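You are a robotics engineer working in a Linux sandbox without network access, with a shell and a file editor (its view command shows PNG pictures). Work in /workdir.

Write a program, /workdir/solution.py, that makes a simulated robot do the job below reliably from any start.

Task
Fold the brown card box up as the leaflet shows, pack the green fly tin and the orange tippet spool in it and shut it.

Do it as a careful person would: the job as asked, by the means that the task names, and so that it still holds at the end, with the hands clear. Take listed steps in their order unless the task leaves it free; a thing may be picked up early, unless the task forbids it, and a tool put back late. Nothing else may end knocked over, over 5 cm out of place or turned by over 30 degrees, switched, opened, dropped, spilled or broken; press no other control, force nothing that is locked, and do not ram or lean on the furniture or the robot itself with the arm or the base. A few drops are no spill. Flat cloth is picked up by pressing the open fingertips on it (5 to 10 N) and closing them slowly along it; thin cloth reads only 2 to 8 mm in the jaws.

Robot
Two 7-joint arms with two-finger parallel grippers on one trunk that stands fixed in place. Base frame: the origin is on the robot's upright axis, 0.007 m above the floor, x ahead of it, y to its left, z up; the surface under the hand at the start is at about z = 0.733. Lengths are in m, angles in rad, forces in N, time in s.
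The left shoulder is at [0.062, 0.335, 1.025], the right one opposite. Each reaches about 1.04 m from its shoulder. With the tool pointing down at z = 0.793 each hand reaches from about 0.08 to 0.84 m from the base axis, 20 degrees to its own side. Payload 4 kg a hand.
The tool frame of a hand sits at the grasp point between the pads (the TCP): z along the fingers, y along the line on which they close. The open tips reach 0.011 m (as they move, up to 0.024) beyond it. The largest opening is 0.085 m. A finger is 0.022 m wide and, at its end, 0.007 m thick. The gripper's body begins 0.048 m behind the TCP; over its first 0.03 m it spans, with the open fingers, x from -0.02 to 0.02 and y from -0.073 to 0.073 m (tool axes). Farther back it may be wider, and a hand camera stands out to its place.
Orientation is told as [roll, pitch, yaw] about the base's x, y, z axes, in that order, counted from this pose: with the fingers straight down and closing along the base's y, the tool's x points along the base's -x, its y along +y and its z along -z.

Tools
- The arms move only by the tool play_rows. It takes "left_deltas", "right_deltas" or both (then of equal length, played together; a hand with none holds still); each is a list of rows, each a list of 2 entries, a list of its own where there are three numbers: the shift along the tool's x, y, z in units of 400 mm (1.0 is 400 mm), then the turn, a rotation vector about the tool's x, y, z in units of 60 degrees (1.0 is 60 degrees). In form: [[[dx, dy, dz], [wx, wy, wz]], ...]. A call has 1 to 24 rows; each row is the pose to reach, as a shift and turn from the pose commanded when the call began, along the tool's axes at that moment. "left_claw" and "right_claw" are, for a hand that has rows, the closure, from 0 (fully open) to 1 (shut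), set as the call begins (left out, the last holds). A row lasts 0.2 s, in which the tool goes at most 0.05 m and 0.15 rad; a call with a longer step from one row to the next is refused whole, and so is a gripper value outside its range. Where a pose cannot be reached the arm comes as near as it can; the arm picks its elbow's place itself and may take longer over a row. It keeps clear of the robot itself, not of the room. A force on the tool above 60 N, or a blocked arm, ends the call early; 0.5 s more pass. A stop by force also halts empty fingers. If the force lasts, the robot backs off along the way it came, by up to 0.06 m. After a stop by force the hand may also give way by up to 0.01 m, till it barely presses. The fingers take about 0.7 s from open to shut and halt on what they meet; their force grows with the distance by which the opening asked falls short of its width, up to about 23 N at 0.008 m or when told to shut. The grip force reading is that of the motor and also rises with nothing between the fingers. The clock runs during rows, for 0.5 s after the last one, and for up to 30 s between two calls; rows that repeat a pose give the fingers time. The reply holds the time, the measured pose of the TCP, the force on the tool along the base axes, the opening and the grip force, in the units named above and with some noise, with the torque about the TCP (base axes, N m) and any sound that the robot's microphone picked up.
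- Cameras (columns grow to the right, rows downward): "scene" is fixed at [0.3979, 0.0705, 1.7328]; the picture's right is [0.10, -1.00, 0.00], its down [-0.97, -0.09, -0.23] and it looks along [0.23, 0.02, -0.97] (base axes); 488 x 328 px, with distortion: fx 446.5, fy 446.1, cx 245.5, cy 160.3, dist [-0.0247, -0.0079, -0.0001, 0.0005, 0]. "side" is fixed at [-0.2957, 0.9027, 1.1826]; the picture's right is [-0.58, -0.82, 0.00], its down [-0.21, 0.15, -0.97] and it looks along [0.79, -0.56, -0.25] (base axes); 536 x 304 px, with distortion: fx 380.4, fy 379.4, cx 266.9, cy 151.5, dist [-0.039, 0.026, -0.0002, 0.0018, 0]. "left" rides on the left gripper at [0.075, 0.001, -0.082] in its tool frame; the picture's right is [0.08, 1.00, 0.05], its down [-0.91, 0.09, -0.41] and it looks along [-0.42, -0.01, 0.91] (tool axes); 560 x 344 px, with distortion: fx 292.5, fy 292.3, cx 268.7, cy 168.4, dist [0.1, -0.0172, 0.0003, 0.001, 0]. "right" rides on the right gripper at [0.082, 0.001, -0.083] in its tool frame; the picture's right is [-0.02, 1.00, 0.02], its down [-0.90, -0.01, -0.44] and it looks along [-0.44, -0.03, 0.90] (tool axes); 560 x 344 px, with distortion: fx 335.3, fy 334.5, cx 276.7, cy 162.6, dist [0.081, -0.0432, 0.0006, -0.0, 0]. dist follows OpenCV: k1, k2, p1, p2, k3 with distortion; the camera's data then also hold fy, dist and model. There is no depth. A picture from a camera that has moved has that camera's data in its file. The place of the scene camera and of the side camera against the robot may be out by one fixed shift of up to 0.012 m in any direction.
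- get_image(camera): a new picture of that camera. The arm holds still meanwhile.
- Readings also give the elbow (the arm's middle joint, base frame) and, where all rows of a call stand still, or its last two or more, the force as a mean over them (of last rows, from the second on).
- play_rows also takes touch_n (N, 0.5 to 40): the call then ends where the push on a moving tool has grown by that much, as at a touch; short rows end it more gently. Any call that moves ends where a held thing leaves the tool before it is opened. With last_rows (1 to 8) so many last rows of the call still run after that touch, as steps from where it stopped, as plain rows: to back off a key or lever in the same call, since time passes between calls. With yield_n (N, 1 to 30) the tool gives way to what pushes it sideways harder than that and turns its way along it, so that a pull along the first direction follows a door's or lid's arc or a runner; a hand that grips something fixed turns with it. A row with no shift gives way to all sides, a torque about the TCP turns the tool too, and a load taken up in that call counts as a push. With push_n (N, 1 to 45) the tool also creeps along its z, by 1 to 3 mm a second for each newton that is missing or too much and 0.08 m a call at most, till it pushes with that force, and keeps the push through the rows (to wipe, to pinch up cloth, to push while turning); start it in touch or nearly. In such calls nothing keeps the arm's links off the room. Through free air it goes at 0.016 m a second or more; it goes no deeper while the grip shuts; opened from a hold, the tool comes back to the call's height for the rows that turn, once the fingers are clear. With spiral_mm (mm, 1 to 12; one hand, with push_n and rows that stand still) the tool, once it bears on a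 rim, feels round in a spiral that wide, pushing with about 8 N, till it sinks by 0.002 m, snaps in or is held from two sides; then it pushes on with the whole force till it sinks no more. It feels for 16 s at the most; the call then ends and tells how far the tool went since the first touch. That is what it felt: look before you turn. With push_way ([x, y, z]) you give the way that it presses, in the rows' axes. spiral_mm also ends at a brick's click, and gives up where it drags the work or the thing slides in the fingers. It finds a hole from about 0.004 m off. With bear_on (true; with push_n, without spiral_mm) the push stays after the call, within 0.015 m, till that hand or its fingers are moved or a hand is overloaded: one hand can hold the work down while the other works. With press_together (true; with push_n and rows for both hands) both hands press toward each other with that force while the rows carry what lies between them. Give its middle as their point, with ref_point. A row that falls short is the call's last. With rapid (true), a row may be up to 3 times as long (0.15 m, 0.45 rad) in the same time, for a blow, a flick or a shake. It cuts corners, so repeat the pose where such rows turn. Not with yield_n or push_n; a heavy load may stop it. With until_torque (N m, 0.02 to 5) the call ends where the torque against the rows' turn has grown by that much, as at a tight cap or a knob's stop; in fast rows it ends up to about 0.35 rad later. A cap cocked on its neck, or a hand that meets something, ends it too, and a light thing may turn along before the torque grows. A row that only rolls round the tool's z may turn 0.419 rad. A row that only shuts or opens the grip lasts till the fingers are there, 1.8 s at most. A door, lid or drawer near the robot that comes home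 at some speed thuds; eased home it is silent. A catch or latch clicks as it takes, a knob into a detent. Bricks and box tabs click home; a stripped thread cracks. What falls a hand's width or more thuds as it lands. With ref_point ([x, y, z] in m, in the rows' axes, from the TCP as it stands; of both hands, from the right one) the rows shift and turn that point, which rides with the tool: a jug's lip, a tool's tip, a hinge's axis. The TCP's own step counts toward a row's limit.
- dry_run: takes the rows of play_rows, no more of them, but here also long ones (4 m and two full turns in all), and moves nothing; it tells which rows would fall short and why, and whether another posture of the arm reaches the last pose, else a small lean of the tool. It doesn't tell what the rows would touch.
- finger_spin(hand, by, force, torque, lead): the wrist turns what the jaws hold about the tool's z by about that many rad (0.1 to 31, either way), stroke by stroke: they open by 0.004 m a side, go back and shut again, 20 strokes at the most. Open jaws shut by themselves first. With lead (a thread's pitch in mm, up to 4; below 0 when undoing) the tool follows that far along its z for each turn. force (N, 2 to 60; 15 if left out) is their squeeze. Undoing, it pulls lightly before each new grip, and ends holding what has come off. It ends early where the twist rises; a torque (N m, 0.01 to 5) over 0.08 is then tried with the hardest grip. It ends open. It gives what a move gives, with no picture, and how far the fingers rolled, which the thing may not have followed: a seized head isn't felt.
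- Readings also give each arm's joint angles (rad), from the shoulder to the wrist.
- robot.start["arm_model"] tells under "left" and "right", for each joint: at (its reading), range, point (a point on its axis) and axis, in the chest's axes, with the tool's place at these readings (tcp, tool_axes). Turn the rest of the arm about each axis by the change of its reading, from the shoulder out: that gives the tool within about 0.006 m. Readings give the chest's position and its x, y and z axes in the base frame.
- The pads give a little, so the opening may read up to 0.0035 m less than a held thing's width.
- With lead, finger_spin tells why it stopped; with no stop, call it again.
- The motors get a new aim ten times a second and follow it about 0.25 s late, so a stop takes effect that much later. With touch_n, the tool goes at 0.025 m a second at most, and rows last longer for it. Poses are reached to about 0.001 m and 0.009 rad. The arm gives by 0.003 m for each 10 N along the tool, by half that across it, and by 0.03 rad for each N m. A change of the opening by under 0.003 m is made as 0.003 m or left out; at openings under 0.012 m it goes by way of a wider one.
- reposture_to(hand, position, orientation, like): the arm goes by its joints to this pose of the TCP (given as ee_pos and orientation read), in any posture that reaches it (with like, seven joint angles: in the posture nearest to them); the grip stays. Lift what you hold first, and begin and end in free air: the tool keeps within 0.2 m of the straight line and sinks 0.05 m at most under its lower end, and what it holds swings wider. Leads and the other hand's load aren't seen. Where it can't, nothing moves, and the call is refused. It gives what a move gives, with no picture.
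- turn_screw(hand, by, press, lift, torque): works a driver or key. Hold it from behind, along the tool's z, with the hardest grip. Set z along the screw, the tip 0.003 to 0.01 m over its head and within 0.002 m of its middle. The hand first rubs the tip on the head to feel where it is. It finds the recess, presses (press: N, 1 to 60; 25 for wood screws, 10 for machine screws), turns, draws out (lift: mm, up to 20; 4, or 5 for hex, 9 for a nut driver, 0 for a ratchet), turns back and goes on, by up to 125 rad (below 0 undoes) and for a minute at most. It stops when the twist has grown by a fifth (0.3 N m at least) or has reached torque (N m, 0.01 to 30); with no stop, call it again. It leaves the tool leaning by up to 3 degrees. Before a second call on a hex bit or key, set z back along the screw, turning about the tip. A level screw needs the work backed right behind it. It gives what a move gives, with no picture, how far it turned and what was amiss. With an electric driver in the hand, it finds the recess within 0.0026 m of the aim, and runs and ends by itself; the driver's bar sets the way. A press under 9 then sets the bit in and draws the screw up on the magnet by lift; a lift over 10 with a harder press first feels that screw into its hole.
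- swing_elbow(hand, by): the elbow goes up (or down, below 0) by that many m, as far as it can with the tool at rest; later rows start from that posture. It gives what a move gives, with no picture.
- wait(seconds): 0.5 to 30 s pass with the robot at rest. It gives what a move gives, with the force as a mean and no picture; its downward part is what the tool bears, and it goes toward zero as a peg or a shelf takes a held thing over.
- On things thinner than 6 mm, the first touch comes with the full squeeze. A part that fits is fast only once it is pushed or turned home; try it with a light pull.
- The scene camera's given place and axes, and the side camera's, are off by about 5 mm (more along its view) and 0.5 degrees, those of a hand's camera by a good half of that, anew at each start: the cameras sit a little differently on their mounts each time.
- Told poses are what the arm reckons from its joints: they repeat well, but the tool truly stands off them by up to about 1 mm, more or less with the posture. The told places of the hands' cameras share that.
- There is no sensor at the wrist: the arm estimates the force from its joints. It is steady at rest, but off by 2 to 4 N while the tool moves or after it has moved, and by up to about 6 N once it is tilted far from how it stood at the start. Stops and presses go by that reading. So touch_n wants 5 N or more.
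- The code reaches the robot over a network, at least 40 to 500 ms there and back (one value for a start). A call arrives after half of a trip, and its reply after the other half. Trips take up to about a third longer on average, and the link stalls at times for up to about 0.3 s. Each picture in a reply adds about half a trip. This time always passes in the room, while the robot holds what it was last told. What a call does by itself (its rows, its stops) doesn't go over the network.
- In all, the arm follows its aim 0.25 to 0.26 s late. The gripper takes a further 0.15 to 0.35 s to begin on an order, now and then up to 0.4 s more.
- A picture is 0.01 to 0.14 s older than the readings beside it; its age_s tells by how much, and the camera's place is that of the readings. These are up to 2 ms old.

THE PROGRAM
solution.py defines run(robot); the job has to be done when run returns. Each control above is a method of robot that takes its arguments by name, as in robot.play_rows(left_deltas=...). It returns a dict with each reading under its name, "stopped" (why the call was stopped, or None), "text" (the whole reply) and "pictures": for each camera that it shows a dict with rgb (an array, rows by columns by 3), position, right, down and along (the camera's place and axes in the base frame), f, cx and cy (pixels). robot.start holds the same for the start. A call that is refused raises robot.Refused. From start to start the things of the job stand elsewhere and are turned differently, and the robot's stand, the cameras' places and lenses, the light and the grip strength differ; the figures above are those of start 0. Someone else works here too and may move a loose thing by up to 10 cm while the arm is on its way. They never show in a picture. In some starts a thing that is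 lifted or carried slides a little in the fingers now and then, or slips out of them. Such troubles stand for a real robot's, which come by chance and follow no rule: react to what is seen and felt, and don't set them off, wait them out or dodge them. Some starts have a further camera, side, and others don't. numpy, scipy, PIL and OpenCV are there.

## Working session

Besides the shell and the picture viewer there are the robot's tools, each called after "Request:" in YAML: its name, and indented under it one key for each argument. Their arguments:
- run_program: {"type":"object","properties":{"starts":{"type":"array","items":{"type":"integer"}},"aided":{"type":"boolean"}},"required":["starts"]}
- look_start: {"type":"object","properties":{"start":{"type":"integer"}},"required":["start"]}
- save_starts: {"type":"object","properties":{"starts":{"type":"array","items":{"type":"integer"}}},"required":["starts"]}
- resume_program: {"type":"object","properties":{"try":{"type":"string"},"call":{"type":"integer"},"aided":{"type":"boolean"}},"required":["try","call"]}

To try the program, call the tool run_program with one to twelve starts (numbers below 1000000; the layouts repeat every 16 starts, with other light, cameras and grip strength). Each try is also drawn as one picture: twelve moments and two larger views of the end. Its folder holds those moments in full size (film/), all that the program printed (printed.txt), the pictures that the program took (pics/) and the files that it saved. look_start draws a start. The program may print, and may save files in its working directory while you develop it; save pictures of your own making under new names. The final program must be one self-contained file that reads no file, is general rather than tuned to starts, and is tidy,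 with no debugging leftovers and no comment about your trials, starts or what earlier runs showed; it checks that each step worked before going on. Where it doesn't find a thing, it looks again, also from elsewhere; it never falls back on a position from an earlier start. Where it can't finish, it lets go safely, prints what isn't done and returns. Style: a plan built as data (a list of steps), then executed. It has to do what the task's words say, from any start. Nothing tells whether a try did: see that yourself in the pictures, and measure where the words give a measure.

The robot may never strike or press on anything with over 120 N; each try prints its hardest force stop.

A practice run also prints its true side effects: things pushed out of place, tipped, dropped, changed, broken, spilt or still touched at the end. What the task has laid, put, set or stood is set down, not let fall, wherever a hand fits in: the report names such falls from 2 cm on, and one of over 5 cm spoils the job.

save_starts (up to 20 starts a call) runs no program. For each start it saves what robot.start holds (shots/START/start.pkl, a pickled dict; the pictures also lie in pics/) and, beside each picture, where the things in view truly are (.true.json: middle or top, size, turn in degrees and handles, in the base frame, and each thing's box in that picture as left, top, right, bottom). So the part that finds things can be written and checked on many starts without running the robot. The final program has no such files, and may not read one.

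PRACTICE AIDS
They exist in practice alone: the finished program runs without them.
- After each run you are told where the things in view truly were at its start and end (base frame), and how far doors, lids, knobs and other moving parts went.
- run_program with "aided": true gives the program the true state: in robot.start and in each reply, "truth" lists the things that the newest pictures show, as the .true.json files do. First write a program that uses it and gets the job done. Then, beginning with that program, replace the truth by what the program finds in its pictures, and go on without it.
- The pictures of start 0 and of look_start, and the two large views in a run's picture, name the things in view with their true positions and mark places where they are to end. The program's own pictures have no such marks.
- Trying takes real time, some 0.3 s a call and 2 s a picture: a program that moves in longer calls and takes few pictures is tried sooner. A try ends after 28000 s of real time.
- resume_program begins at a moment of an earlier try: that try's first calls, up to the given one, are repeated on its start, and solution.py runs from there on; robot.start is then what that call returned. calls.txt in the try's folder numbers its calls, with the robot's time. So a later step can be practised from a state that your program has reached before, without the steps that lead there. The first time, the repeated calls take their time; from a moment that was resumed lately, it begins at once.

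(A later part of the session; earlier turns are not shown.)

Request:
run_program:
  starts: [10,0,1,15]
  aided: true

```text
start 10: the program ran to its end; ended at 54 s after 24 calls; force stops 0; side effects: none; picture: runs/041_start10/film.png
truly, at the start (base frame, m): brown card box middle [0.519, 0.074, 0.735], turned 176.0 degrees; green fly tin middle [0.593, 0.405, 0.741], turned -45.0 degrees; brown card box inside top [0.519, 0.072, 0.736], turned 176.0 degrees; orange tippet spool middle [0.659, -0.314, 0.741], turned -74.0 degrees; brown card box lid flap middle [0.5, -0.185, 0.735], turned to -0.0 degrees (shut 90.0, open 0.0); brown card box lid middle [0.506, -0.104, 0.735], turned to -0.0 degrees (shut 90.0, open 0.0); brown card box left lid wing middle [0.613, -0.114, 0.735], turned to 0.0 degrees (shut 90.0, open 0.0); brown card box back wall middle [0.512, -0.017, 0.735], turned to -0.0 degrees (shut 90.0, open 0.0); brown card box right lid wing middle [0.399, -0.099, 0.735], turned to 0.0 degrees (shut 90.0, open 0.0); brown card box inner wall middle [0.53, 0.227, 0.735], turned to -0.0 degrees (shut 90.0, open 0.0); brown card box left back ear middle [0.631, -0.024, 0.735], turned to 0.0 degrees (shut 90.0, open 0.0); brown card box wall top middle [0.528, 0.197, 0.735], turned to -0.0 degrees (shut 90.0, open 0.0); brown card box front wall middle [0.525, 0.166, 0.735], turned to -0.0 degrees (shut 90.0, open 0.0); brown card box right back ear middle [0.394, -0.007, 0.735], turned to 0.0 degrees (shut 90.0, open 0.0); brown card box right front ear middle [0.407, 0.173, 0.735], turned to -0.0 degrees (shut 90.0, open 0.0); brown card box left front ear middle [0.644, 0.156, 0.735], turned to -0.0 degrees (shut 90.0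, open 0.0)
truly, at the end (base frame, m): brown card box middle [0.511, 0.048, 0.735], turned -176.0 degrees; green fly tin middle [0.593, 0.405, 0.741], turned -45.0 degrees; brown card box inside top [0.511, 0.047, 0.736], turned -176.0 degrees; orange tippet spool middle [0.659, -0.314, 0.741], turned -74.0 degrees; brown card box front wall middle [0.504, 0.14, 0.735], turned to 0.0 degrees (shut 90.0, open 0.0); brown card box lid middle [0.525, -0.129, 0.735], turned to -0.0 degrees (shut 90.0, open 0.0); brown card box wall top middle [0.502, 0.171, 0.735], turned to -0.0 degrees (shut 90.0, open 0.0); brown card box inner wall middle [0.499, 0.201, 0.735], turned to -0.0 degrees (shut 90.0, open 0.0); brown card box lid flap middle [0.531, -0.211, 0.735], turned to 0.0 degrees (shut 90.0, open 0.0); brown card box back wall middle [0.518, -0.043, 0.735], turned to 0.0 degrees (shut 90.0, open 0.0); brown card box right front ear middle [0.385, 0.129, 0.735], turned to 0.0 degrees (shut 90.0, open 0.0); brown card box left lid wing middle [0.632, -0.124, 0.735], turned to 0.1 degrees (shut 90.0, open 0.0); brown card box right lid wing middle [0.418, -0.141, 0.735], turned to 0.1 degrees (shut 90.0, open 0.0); brown card box left front ear middle [0.623, 0.147, 0.735], turned to 0.0 degrees (shut 90.0, open 0.0); brown card box right side middle [0.392, 0.039, 0.735], turned to 0.0 degrees (shut 90.0, open 0.0); brown card box left back ear middle [0.636, -0.032, 0.735], turned to 0.0 degrees (shut 90.0, open 0.0)
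truly, parts that move: brown card box lid flap turns from 90 (shut) to 0 (open) degrees: -0 at the start, -0 to -0 on the way, 0 at the end; brown card box lid turns from 90 (shut) to 0 (open) degrees: -0 at the start, -0 to -0 on the way, -0 at the end; brown card box left lid wing turns from 90 (shut) to 0 (open) degrees: 0 at the start, 0 to 0.1 on the way, 0.1 at the end; brown card box back wall turns from 90 (shut) to 0 (open) degrees: -0 at the start, -0 to -0 on the way, 0 at the end; brown card box right lid wing turns from 90 (shut) to 0 (open) degrees: 0 at the start, 0 to 0.1 on the way, 0.1 at the end; brown card box inner wall turns from 90 (shut) to 0 (open) degrees: -0 at the start, -0 to -0 on the way, -0 at the end; brown card box left back ear turns from 90 (shut) to 0 (open) degrees: 0 at the start, 0 to 0 on the way, 0 at the end; brown card box wall top turns from 90 (shut) to 0 (open) degrees: -0 at the start, -0 to -0 on the way, -0 at the end

start 0: the program ran to its end; ended at 86 s after 46 calls; force stops 0; side effects: swap box is still touched; picture: runs/041_start0/film.png
truly, at the start (base frame, m): brown card box middle [0.609, 0.14, 0.734], turned -155.0 degrees; green fly tin middle [0.649, 0.463, 0.741], turned 33.0 degrees; brown card box inside top [0.61, 0.138, 0.736], turned -155.0 degrees; orange tippet spool middle [0.712, -0.156, 0.741], turned -63.0 degrees; brown card box right lid wing middle [0.59, -0.07, 0.734], turned to 0.0 degrees (shut 90.0, open 0.0); brown card box right back ear middle [0.54, 0.007, 0.734], turned to 0.0 degrees (shut 90.0, open 0.0); brown card box inner wall middle [0.543, 0.278, 0.734], turned to -0.0 degrees (shut 90.0, open 0.0); brown card box wall top middle [0.556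, 0.251, 0.734], turned to -0.0 degrees (shut 90.0, open 0.0); brown card box lid middle [0.685, -0.021, 0.734], turned to -0.0 degrees (shut 90.0, open 0.0); brown card box lid flap middle [0.721, -0.095, 0.734], turned to -0.0 degrees (shut 90.0, open 0.0); brown card box left front ear middle [0.678, 0.272, 0.734], turned to -0.0 degrees (shut 90.0, open 0.0); brown card box front wall middle [0.569, 0.223, 0.734], turned to -0.0 degrees (shut 90.0, open 0.0); brown card box right side middle [0.501, 0.089, 0.734], turned to -0.0 degrees (shut 90.0, open 0.0); brown card box back wall middle [0.648, 0.057, 0.734], turned to -0.0 degrees (shut 90.0, open 0.0); brown card box left side middle [0.716, 0.191, 0.734], turned to -0.0 degrees (shut 90.0, open 0.0); brown card box right front ear middle [0.463, 0.17, 0.734], turned to -0.0 degrees (shut 90.0, open 0.0)
truly, at the end (base frame, m): brown card box middle [0.597, -0.002, 0.734], turned -175.0 degrees; green fly tin middle [0.649, 0.463, 0.741], turned 33.0 degrees; brown card box inside top [0.597, -0.003, 0.736], turned -175.0 degrees; orange tippet spool middle [0.632, -0.376, 0.741], turned -63.0 degrees; brown card box right side middle [0.478, -0.013, 0.734], turned to 0.1 degrees (shut 90.0, open 0.0); brown card box left side middle [0.715, 0.009, 0.734], turned to 0.2 degrees (shut 90.0, open 0.0); brown card box right back ear middle [0.487, -0.103, 0.734], turned to 0.0 degrees (shut 90.0, open 0.0); brown card box right front ear middle [0.47, 0.077, 0.734], turned to 0.0 degrees (shut 90.0, open 0.0); brown card box front wall middle [0.588, 0.09, 0.734], turned to 0.0 degrees (shut 90.0, open 0.0); brown card box back wall middle [0.605, -0.093, 0.734], turned to 0.0 degrees (shut 90.0, open 0.0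); brown card box left front ear middle [0.707, 0.099, 0.734], turned to 0.0 degrees (shut 90.0, open 0.0); brown card box left back ear middle [0.724, -0.08, 0.734], turned to 0.0 degrees (shut 90.0, open 0.0); brown card box wall top middle [0.585, 0.12, 0.734], turned to -0.0 degrees (shut 90.0, open 0.0); brown card box inner wall middle [0.582, 0.151, 0.734], turned to -0.0 degrees (shut 90.0, open 0.0); brown card box right lid wing middle [0.507, -0.192, 0.734], turned to 0.1 degrees (shut 90.0, open 0.0); brown card box lid middle [0.613, -0.179, 0.734], turned to -0.0 degrees (shut 90.0, open 0.0)
truly, parts that move: brown card box right lid wing turns from 90 (shut) to 0 (open) degrees: 0 at the start, 0 to 0.1 on the way, 0.1 at the end; brown card box right back ear turns from 90 (shut) to 0 (open) degrees: 0 at the start, 0 to 0 on the way, 0 at the end; brown card box inner wall turns from 90 (shut) to 0 (open) degrees: -0 at the start, -0 to -0 on the way, -0 at the end; brown card box wall top turns from 90 (shut) to 0 (open) degrees: -0 at the start, -0 to -0 on the way, -0 at the end; brown card box lid turns from 90 (shut) to 0 (open) degrees: -0 at the start, -0 to -0 on the way, -0 at the end; brown card box lid flap turns from 90 (shut) to 0 (open) degrees: -0 at the start, -0 to -0 on the way, 0 at the end; brown card box left front ear turns from 90 (shut) to 0 (open) degrees: -0 at the start, -0 to -0 on the way, 0 at the end; brown card box front wall turns from 90 (shut) to 0 (open) degrees: -0 at the start, -0 to -0 on the way, 0 at the end

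start 1: the program ran to its end; ended at 139 s after 61 calls; force stops 0; side effects: none; picture: runs/041_start1/film.png
truly, at the start (base frame, m): brown card box middle [0.538, 0.149, 0.746], turned 5.0 degrees; green fly tin middle [0.669, 0.453, 0.753], turned -81.0 degrees; brown card box inside top [0.538, 0.15, 0.747], turned 5.0 degrees; orange tippet spool middle [0.671, -0.252, 0.752], turned -86.0 degrees; brown card box lid middle [0.524, 0.326, 0.746], turned to -0.0 degrees (shut 90.0, open 0.0); brown card box lid flap middle [0.517, 0.408, 0.746], turned to -0.0 degrees (shut 90.0, open 0.0); brown card box right lid wing middle [0.63, 0.338, 0.746], turned to 0.0 degrees (shut 90.0, open 0.0); brown card box back wall middle [0.53, 0.24, 0.746], turned to -0.0 degrees (shut 90.0, open 0.0); brown card box left lid wing middle [0.417, 0.321, 0.746], turned to 0.0 degrees (shut 90.0, open 0.0); brown card box right back ear middle [0.649, 0.248, 0.746], turned to 0.0 degrees (shut 90.0, open 0.0); brown card box left back ear middle [0.412, 0.229, 0.746], turned to 0.0 degrees (shut 90.0, open 0.0); brown card box left front ear middle [0.426, 0.049, 0.746], turned to -0.0 degrees (shut 90.0, open 0.0); brown card box right side middle [0.657, 0.158, 0.746], turned to -0.0 degrees (shut 90.0, open 0.0); brown card box left side middle [0.419, 0.139, 0.746], turned to -0.0 degrees (shut 90.0, open 0.0); brown card box inner wall middle [0.55, -0.004, 0.746], turned to 0.0 degrees (shut 90.0, open 0.0); brown card box wall top middle [0.548, 0.026, 0.746], turned to -0.0 degrees (shut 90.0, open 0.0)
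truly, at the end (base frame, m): brown card box middle [0.548, 0.022, 0.746], turned 1.0 degrees; green fly tin middle [0.669, 0.453, 0.753], turned -81.0 degrees; brown card box inside top [0.548, 0.023, 0.748], turned 1.0 degrees; orange tippet spool middle [0.671, -0.252, 0.752], turned -86.0 degrees; brown card box front wall middle [0.551, -0.07, 0.746], turned to 0.0 degrees (shut 90.0, open 0.0); brown card box wall top middle [0.551, -0.101, 0.746], turned to -0.0 degrees (shut 90.0, open 0.0); brown card box back wall middle [0.546, 0.113, 0.746], turned to -0.0 degrees (shut 90.0, open 0.0); brown card box inner wall middle [0.552, -0.131, 0.746], turned to -0.0 degrees (shut 90.0, open 0.0); brown card box lid middle [0.544, 0.2, 0.746], turned to -0.0 degrees (shut 90.0, open 0.0); brown card box left front ear middle [0.436, -0.071, 0.762], turned to 0.0 degrees (shut 90.0, open 0.0); brown card box left back ear middle [0.432, 0.109, 0.762], turned to 0.0 degrees (shut 90.0, open 0.0); brown card box right front ear middle [0.669, -0.065, 0.746], turned to 0.0 degrees (shut 90.0, open 0.0); brown card box right back ear middle [0.665, 0.115, 0.746], turned to 0.0 degrees (shut 90.0, open 0.0); brown card box left lid wing middle [0.436, 0.2, 0.746], turned to 0.1 degrees (shut 90.0, open 0.0); brown card box right lid wing middle [0.651, 0.205, 0.746], turned to 0.1 degrees (shut 90.0, open 0.0); brown card box left side middle [0.434, 0.019, 0.762], turned to 35.0 degrees (shut 90.0, open 0.0)
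truly, parts that move: brown card box lid turns from 90 (shut) to 0 (open) degrees: -0 at the start, -0 to -0 on the way, -0 at the end; brown card box lid flap turns from 90 (shut) to 0 (open) degrees: -0 at the start, -0 to 0.2 on the way, 0.2 at the end; brown card box right lid wing turns from 90 (shut) to 0 (open) degrees: 0 at the start, 0 to 0.1 on the way, 0.1 at the end; brown card box back wall turns from 90 (shut) to 0 (open) degrees: -0 at the start, -0 to -0 on the way, -0 at the end; brown card box left lid wing turns from 90 (shut) to 0 (open) degrees: 0 at the start, 0 to 0.1 on the way, 0.1 at the end; brown card box right back ear turns from 90 (shut) to 0 (open) degrees: 0 at the start, 0 to 0 on the way, 0 at the end; brown card box left back ear turns from 90 (shut) to 0 (open) degrees: 0 at the start, 0 to 0 on the way, 0 at the end; brown card box left front ear turns from 90 (shut) to 0 (open) degrees: -0 at the start, -0 to -0 on the way, 0 at the end

start 15: the program ran to its end; ended at 43 s after 24 calls; force stops 0; side effects: none; picture: runs/041_start15/film.png
truly, at the start (base frame, m): brown card box middle [0.599, -0.155, 0.746], turned 128.0 degrees; green fly tin middle [0.783, 0.121, 0.752], turned -67.0 degrees; brown card box inside top [0.598, -0.156, 0.747], turned 128.0 degrees; orange tippet spool middle [0.7, -0.493, 0.753], turned -88.0 degrees; brown card box left lid wing middle [0.524, -0.352, 0.746], turned to 0.0 degrees (shut 90.0, open 0.0); brown card box left back ear middle [0.603, -0.305, 0.746], turned to 0.0 degrees (shut 90.0, open 0.0); brown card box lid middle [0.46, -0.266, 0.746], turned to -0.0 degrees (shut 90.0, open 0.0); brown card box lid flap middle [0.396, -0.317, 0.746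], turned to 0.0 degrees (shut 90.0, open 0.0); brown card box back wall middle [0.528, -0.212, 0.746], turned to -0.0 degrees (shut 90.0, open 0.0); brown card box left side middle [0.674, -0.249, 0.746], turned to -0.0 degrees (shut 90.0, open 0.0); brown card box right lid wing middle [0.391, -0.184, 0.746], turned to 0.0 degrees (shut 90.0, open 0.0); brown card box right back ear middle [0.455, -0.118, 0.746], turned to 0.0 degrees (shut 90.0, open 0.0); brown card box left front ear middle [0.744, -0.193, 0.746], turned to -0.0 degrees (shut 90.0, open 0.0); brown card box front wall middle [0.671, -0.098, 0.746], turned to -0.0 degrees (shut 90.0, open 0.0); brown card box right side middle [0.525, -0.062, 0.746], turned to 0.0 degrees (shut 90.0, open 0.0); box leaflet middle [0.897, -0.233, 0.877], turned -97.0 degrees
truly, at the end (base frame, m): brown card box middle [0.594, -0.046, 0.746], turned 164.0 degrees; green fly tin middle [0.783, 0.121, 0.752], turned -67.0 degrees; brown card box inside top [0.594, -0.047, 0.747], turned 164.0 degrees; orange tippet spool middle [0.7, -0.493, 0.753], turned -88.0 degrees; brown card box lid middle [0.545, -0.217, 0.746], turned to -0.0 degrees (shut 90.0, open 0.0); brown card box front wall middle [0.62, 0.042, 0.746], turned to 0.0 degrees (shut 90.0, open 0.0); brown card box wall top middle [0.628, 0.072, 0.746], turned to -0.0 degrees (shut 90.0, open 0.0); brown card box inner wall middle [0.637, 0.101, 0.746], turned to -0.0 degrees (shut 90.0, open 0.0); brown card box lid flap middle [0.522, -0.296, 0.746], turned to 0.0 degrees (shut 90.0, open 0.0); brown card box right front ear middle [0.505, 0.074, 0.746], turned to 0.0 degrees (shut 90.0, open 0.0); brown card box back wall middle [0.569, -0.134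, 0.746], turned to 0.0 degrees (shut 90.0, open 0.0); brown card box left lid wing middle [0.647, -0.25, 0.746], turned to 0.1 degrees (shut 90.0, open 0.0); brown card box right lid wing middle [0.441, -0.19, 0.746], turned to 0.1 degrees (shut 90.0, open 0.0); brown card box right side middle [0.48, -0.013, 0.746], turned to 0.0 degrees (shut 90.0, open 0.0); brown card box left back ear middle [0.684, -0.165, 0.746], turned to 0.0 degrees (shut 90.0, open 0.0); brown card box left front ear middle [0.734, 0.008, 0.746], turned to 0.0 degrees (shut 90.0, open 0.0)
truly, parts that move: brown card box left lid wing turns from 90 (shut) to 0 (open) degrees: 0 at the start, 0 to 0.1 on the way, 0.1 at the end; brown card box left back ear turns from 90 (shut) to 0 (open) degrees: 0 at the start, 0 to 0 on the way, 0 at the end; brown card box lid turns from 90 (shut) to 0 (open) degrees: -0 at the start, -0 to -0 on the way, -0 at the end; brown card box lid flap turns from 90 (shut) to 0 (open) degrees: 0 at the start, 0 to 0 on the way, 0 at the end; brown card box back wall turns from 90 (shut) to 0 (open) degrees: -0 at the start, -0 to -0 on the way, 0 at the end; brown card box left side turns from 90 (shut) to 0 (open) degrees: -0 at the start, -0 to -0 on the way, 0 at the end; brown card box right lid wing turns from 90 (shut) to 0 (open) degrees: 0 at the start, 0 to 0.1 on the way, 0.1 at the end; brown card box right back ear turns from 90 (shut) to 0 (open) degrees: 0 at the start, 0 to 0 on the way, 0 at the end
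```

```bash
cd /workdir && for d in runs/041*; do echo $d; cut -c1-220 $d/log.txt | tail -n +7; done
```

```text
runs/041_start0
#13 28s survey: B[-61.2 -26.8 10.1]f[5 4 18] box[-50.2 -44.2 3.7 25.3] 
#14 29s survey: B[-61.1 -25.9 19.6]f[-1 -1 -2] 
   seen-true [2.7 0.0 -0.1 0.1]
   found tin scene [-172 -275 84 54] [-173 -275 86 54]
   found spool scene [38 308 52 49] [35 312 51 51]
== 1 blank laid ready (call 14)
#15 32s pick: F[0.0 -180.6 110.3]f[0 0 -0] box[0.0 0.0 0.1 0.0] 
#16 35s pick: B[38.1 308.2 60.4]f[-2 -0 -1]w85 
   found spool right [36 314 54 50] [35 312 51 51]
#18 36s pick: B[36.1 313.6 60.2]f[-2 1 -1]w85 
   found spool right [36 314 55 49] [35 312 51 51]
#20 38s pick: B[35.4 313.7 31.4]f[0 -0 1]w85 
#21 39s pick: B[35.5 314.0 12.4]f[-0 1 -0]w85 
#22 41s pick: B[35.3 314.0 -0.5]f[-1 1 -0]w50 
#23 42s pick: B[35.9 313.6 12.5]f[0 1 -2]w50 spool[36 311 18]t0 
#24 45s set_aside: B[202.0 477.7 12.0]f[-1 0 -1]w50 spool[202 475 17]t0 
#25 46s set_down: B[201.8 478.5 2.5]f[0 0 1]w50 spool[202 476 8]t0 
#26 48s set_down: B[201.8 478.5 3.3]f[0 0 1]w59 
#27 50s set_down: B[202.4 478.2 88.7]f[-0 0 -2]w59 
#28 53s draw_blank: F[-15.9 -171.1 6.8]f[4 -1 17] B[-117.3 -32.7 6.5]f[4 1 12] box[-30.7 -144.1 0.1 21.9] 
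#29 59s draw_blank: F[-4.6 -32.4 6.8]f[-1 -4 17] B[-42.2 123.0 6.9]f[-4 -8 12] box[-7.9 -22.4 0.1 7.2] 
#30 60s draw_blank: F[-4.2 -31.1 6.9]f[-1 -4 17] B[-39.1 128.8 6.9]f[-5 -7 12] box[-7.6 -20.7 0.1 6.8] 
#31 62s stand_back: F[-0.5 -99.9 120.5]f[0 1 2] B[-0.1 179.8 119.2]f[-1 -1 -0] 
   seen-true [9.5 19.6 -0.1 -6.9]
FAILED blank laid ready
#34 66s draw_blank: F[-2.4 -50.2 6.8]f[4 -4 15] B[-59.1 108.7 6.6]f[5 1 16] 
#35 69s draw_blank: F[-4.5 -33.4 6.8]f[-1 -6 14] B[-41.4 131.2 6.9]f[-6 -4 12] box[-4.5 -4.5 0.1 2.1] 
#36 72s stand_back: F[0.0 -99.4 118.6]f[-1 1 0] B[-0.2 179.9 119.4]f[-3 -2 -1] 
   seen-true [4.2 3.8 -0.1 -2.0]
== 2 near side up (call 38)
#39 75s hold: F[-45.8 10.8 7.0]f[3 -3 14] box[-0.8 0.4 0.1 0.0] 
#40 76s bear: F[-46.5 11.3 6.7]f[7 -5 27] 
#41 79s hook: B[99.7 1.0 7.7]f[0 1 7]w73 
#42 81s hook: B[117.4 1.5 4.7]f[-2 0 -0]w72 
#43 82s hook: B[108.2 1.7 4.1]f[2 0 -1]w72 box[-2.0 1.6 0.1 0.1] 
#44 84s bear: F[-47.0 11.8 6.8]f[-5 -1 22] B[106.9 1.2 3.4]f[9 -1 -0]w74 
#45 85s bear: F[-47.0 11.7 6.8]f[-8 1 20] B[106.6 1.1 3.3]f[12 -0 1]w75 
#46 86s hook: F[-47.3 11.6 7.8]f[-1 2 -0] B[104.5 1.2 13.4]f[-1 -1 -2]w72 box[-4.6 1.5 0.1 -0.2] stopped in row 3 (right hand): the held thing left the tool; the commanded pose is now the
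HITCH stopped in row 3 (right hand): the held thing left the tool; the commanded pose is now the measured one
real 100
runs/041_start1
#13 31s survey: B[6.9 -33.0 4.2]f[5 4 15] box[3.2 -49.7 -2.8 4.7] 
#14 32s survey: B[7.6 -32.8 14.1]f[1 2 -1] 
   seen-true [0.5 -0.5 0.3 -0.0]
   found tin scene [-155 293 85 53] [-156 293 84 52]
   found spool scene [-98 -407 56 51] [-100 -410 55 55]
== 1 blank laid ready (call 14)
#15 37s draw_blank: F[-8.7 107.1 6.8]f[5 -3 16] B[-36.7 273.4 6.5]f[6 5 18] box[-7.3 137.2 -0.6 2.1] 
#16 40s draw_blank: F[-2.4 -25.5 6.8]f[1 6 15] B[-40.0 140.2 6.2]f[1 10 16] box[-6.2 15.6 -0.3 -0.6] 
#17 43s stand_back: F[-0.0 -100.0 119.3]f[1 2 1] B[-0.2 180.2 119.5]f[1 1 -0] 
   seen-true [5.9 -15.7 0.3 0.6]
FAILED blank laid ready
#20 48s draw_blank: F[-5.7 -14.1 6.7]f[5 -2 19] B[-41.9 150.1 6.0]f[7 5 20] 
#21 51s draw_blank: F[-3.7 -24.0 6.9]f[-1 7 16] B[-41.6 141.1 6.1]f[1 10 17] box[-5.0 6.8 -0.6 -0.9] 
#22 54s stand_back: F[-0.0 -99.5 120.0]f[1 2 -1] B[-0.5 179.8 120.1]f[2 2 0] 
   seen-true [4.7 -6.7 0.3 0.8]
== 2 near side up (call 24)
#25 57s hold: F[-45.6 11.0 6.7]f[5 -1 17] box[-0.7 0.1 -0.3 -0.0] 
#26 59s bear: F[-45.8 11.0 6.6]f[8 -4 28] 
#27 62s hook: B[100.6 1.8 7.2]f[2 4 8]w73 
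#28 64s hook: B[118.2 1.1 5.2]f[1 3 4]w72 
#29 65s hook: B[115.6 0.8 4.2]f[11 4 6]w74 
#30 66s bear: F[-46.2 11.4 6.6]f[-4 -2 24] 
#31 67s bear: F[-45.3 11.4 6.7]f[-7 1 22] B[109.6 0.7 4.6]f[7 3 6]w73 
#32 68s bear: F[-45.3 11.4 6.8]f[-10 2 20] B[109.3 0.5 4.2]f[12 3 6]w74 
#33 70s hook: B[106.9 0.6 19.7]f[11 3 -1]w73 NS=16 
#34 72s hook: B[96.9 0.9 38.4]f[10 2 4]w74 NS=39 
   !! hands 9 mm apart at [18 -8 74] in call 35
#35 74s hook: F[-47.5 11.9 6.7]f[6 -4 27] B[79.9 0.8 50.8]f[9 2 9]w74 box[-3.9 0.9 -0.6 0.2] NS=57 
   !! hands 3 mm apart at [10 -4 84] in call 36
#36 78s crease: B[44.4 1.4 30.6]f[2 2 -0]w30 box[-2.3 0.5 -0.3 -0.1] NS=26 
   !! hands 5 mm apart at [4 -1 78] in call 37
#37 79s crease: 
   !! hands 5 mm apart at [4 -1 78] in call 38
#38 80s crease: 
#39 88s crease: F[-46.3 11.3 6.5]f[6 -2 27] 
   !! hands 5 mm apart at [10 -4 84] in call 40
#40 90s crease: B[102.5 1.8 73.9]f[0 2 -0]w30 
#41 93s stand_back: F[0.2 -99.7 119.6]f[0 1 0] B[-0.7 100.4 119.6]f[0 1 1] 
   seen-true [2.3 -0.7 0.3 0.0] NS=87/26
FAILED near side up
#44 96s hold: F[-45.6 11.0 6.8]f[4 -3 17] box[-0.6 0.2 -0.3 -0.0] 
#45 98s bear: F[-45.7 11.0 6.7]f[7 -6 28] 
#46 100s hook: B[99.1 1.7 7.6]f[2 3 8]w73 NS=-0 
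#47 102s hook: B[117.3 1.5 5.4]f[1 2 4]w72 NS=11 
#48 104s hook: B[108.2 2.0 5.1]f[3 2 4]w73 
#49 105s bear: F[-46.1 11.3 6.8]f[-5 -2 23] B[107.3 1.6 4.6]f[9 4 6]w73 
#50 106s bear: F[-46.0 11.2 6.9]f[-9 -0 21] B[107.0 1.4 4.3]f[13 3 6]w74 
#51 108s hook: B[100.7 1.6 22.6]f[11 2 4]w73 NS=31 
#52 109s hook: B[87.9 1.8 38.5]f[6 2 -0]w73 NS=53 
   !! hands 7 mm apart at [18 -8 74] in call 53
#53 112s hook: F[-46.3 11.5 6.7]f[7 -5 28] B[71.3 1.8 48.4]f[5 3 -2]w72 NS=73 
   !! hands 3 mm apart at [10 -4 84] in call 54
#54 115s crease: B[42.7 2.2 28.3]f[2 2 0]w30 NS=35 
   !! hands 4 mm apart at [4 -1 78] in call 55
#55 116s crease: B[43.4 2.0 30.4]f[1 3 0]w30 
   !! hands 3 mm apart at [4 -1 78] in call 56
#56 117s crease: B[42.1 2.1 28.1]f[1 3 0]w30 
#57 133s crease: F[-46.3 11.4 6.9]f[6 -4 27] 
   !! hands 4 mm apart at [3 -1 78] in call 58
#58 135s crease: B[101.8 2.2 74.1]f[2 3 -1]w30 
#59 138s stand_back: F[0.2 -100.0 119.6]f[0 1 -1] B[-0.4 99.8 120.0]f[2 2 -0] 
   seen-true [1.7 -0.9 0.3 0.2] NS=87/35
FAILED again near side up
real 172
runs/041_start10
#13 34s survey: B[6.2 -33.2 6.4]f[3 7 17] box[2.4 -53.0 0.4 -4.0] 
#14 35s survey: B[6.3 -32.9 16.4]f[-2 2 -1] 
   seen-true [1.3 0.3 -0.4 -0.1]
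   found tin scene [-49 -334 81 49] [-50 -335 79 49]
   found spool scene [-164 375 53 50] [-167 378 54 54]
== 1 blank laid ready (call 14)
#15 40s draw_blank: F[-30.9 -58.7 7.3]f[5 -5 22] B[-23.9 108.9 6.3]f[4 4 17] box[-22.2 -30.0 0.4 -13.1] 
#16 43s draw_blank: F[-10.6 -34.6 7.6]f[-5 -9 19] B[-34.6 130.4 6.5]f[2 -1 16] box[-12.7 -8.3 0.4 -5.7] 
#17 45s stand_back: F[-0.2 -99.6 120.6]f[-0 -1 0] B[-0.1 181.0 120.6]f[0 1 -0] box[-11.2 -7.1 0.4 -5.4] 
   seen-true [10.5 8.1 -0.4 5.4]
FAILED blank laid ready
#20 49s draw_blank: F[-15.2 -36.9 7.4]f[5 -4 21] B[-33.1 130.8 6.4]f[4 5 18] 
#21 52s draw_blank: F[-11.6 -33.4 7.6]f[-8 -8 18] B[-33.6 131.6 6.6]f[5 1 18] 
#22 54s stand_back: F[0.3 -100.0 120.3]f[2 1 -0] B[0.1 180.7 120.9]f[-1 2 -0] box[-9.8 -5.1 0.4 -4.6] 
   seen-true [9.3 5.9 -0.4 4.6]
FAILED again blank laid ready
real 55
runs/041_start15
#13 22s survey: B[-15.4 -20.6 8.4]f[8 2 21] box[-39.6 -32.5 1.3 -51.7] 
#14 23s survey: B[-15.4 -20.6 18.7]f[1 -0 -1] 
   seen-true [0.7 -0.2 0.8 0.0]
   found tin scene [104 -314 81 52] [103 -315 78 49]
   found spool scene [-324 129 52 48] [-327 131 50 50]
== 1 blank laid ready (call 14)
#15 27s draw_blank: F[-69.2 89.1 6.1]f[5 -5 13] B[37.2 225.2 6.1]f[6 0 18] box[-40.5 107.8 -0.8 -44.6] 
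#16 31s draw_blank: F[-4.0 -26.7 6.2]f[-2 5 13] B[-35.5 138.7 6.2]f[7 6 16] box[-28.5 10.3 -0.8 -15.1] 
#17 34s stand_back: F[-0.2 -99.3 119.2]f[-0 1 1] B[-0.2 180.5 120.9]f[1 2 -0] 
   seen-true [30.0 -2.4 0.8 15.0]
FAILED blank laid ready
#20 37s draw_blank: F[-38.8 -17.7 6.1]f[6 -4 17] B[-24.8 149.6 6.3]f[5 1 16] 
#21 40s draw_blank: F[-8.7 -29.5 6.4]f[-8 -1 12] B[-34.9 138.0 6.3]f[9 5 18] box[-21.9 -0.4 -0.8 -9.4] 
#22 43s stand_back: F[0.4 -99.5 119.9]f[-0 1 1] B[0.1 180.1 120.7]f[0 0 -2] 
   seen-true [20.7 4.0 0.8 9.1]
FAILED again blank laid ready
real 54
```

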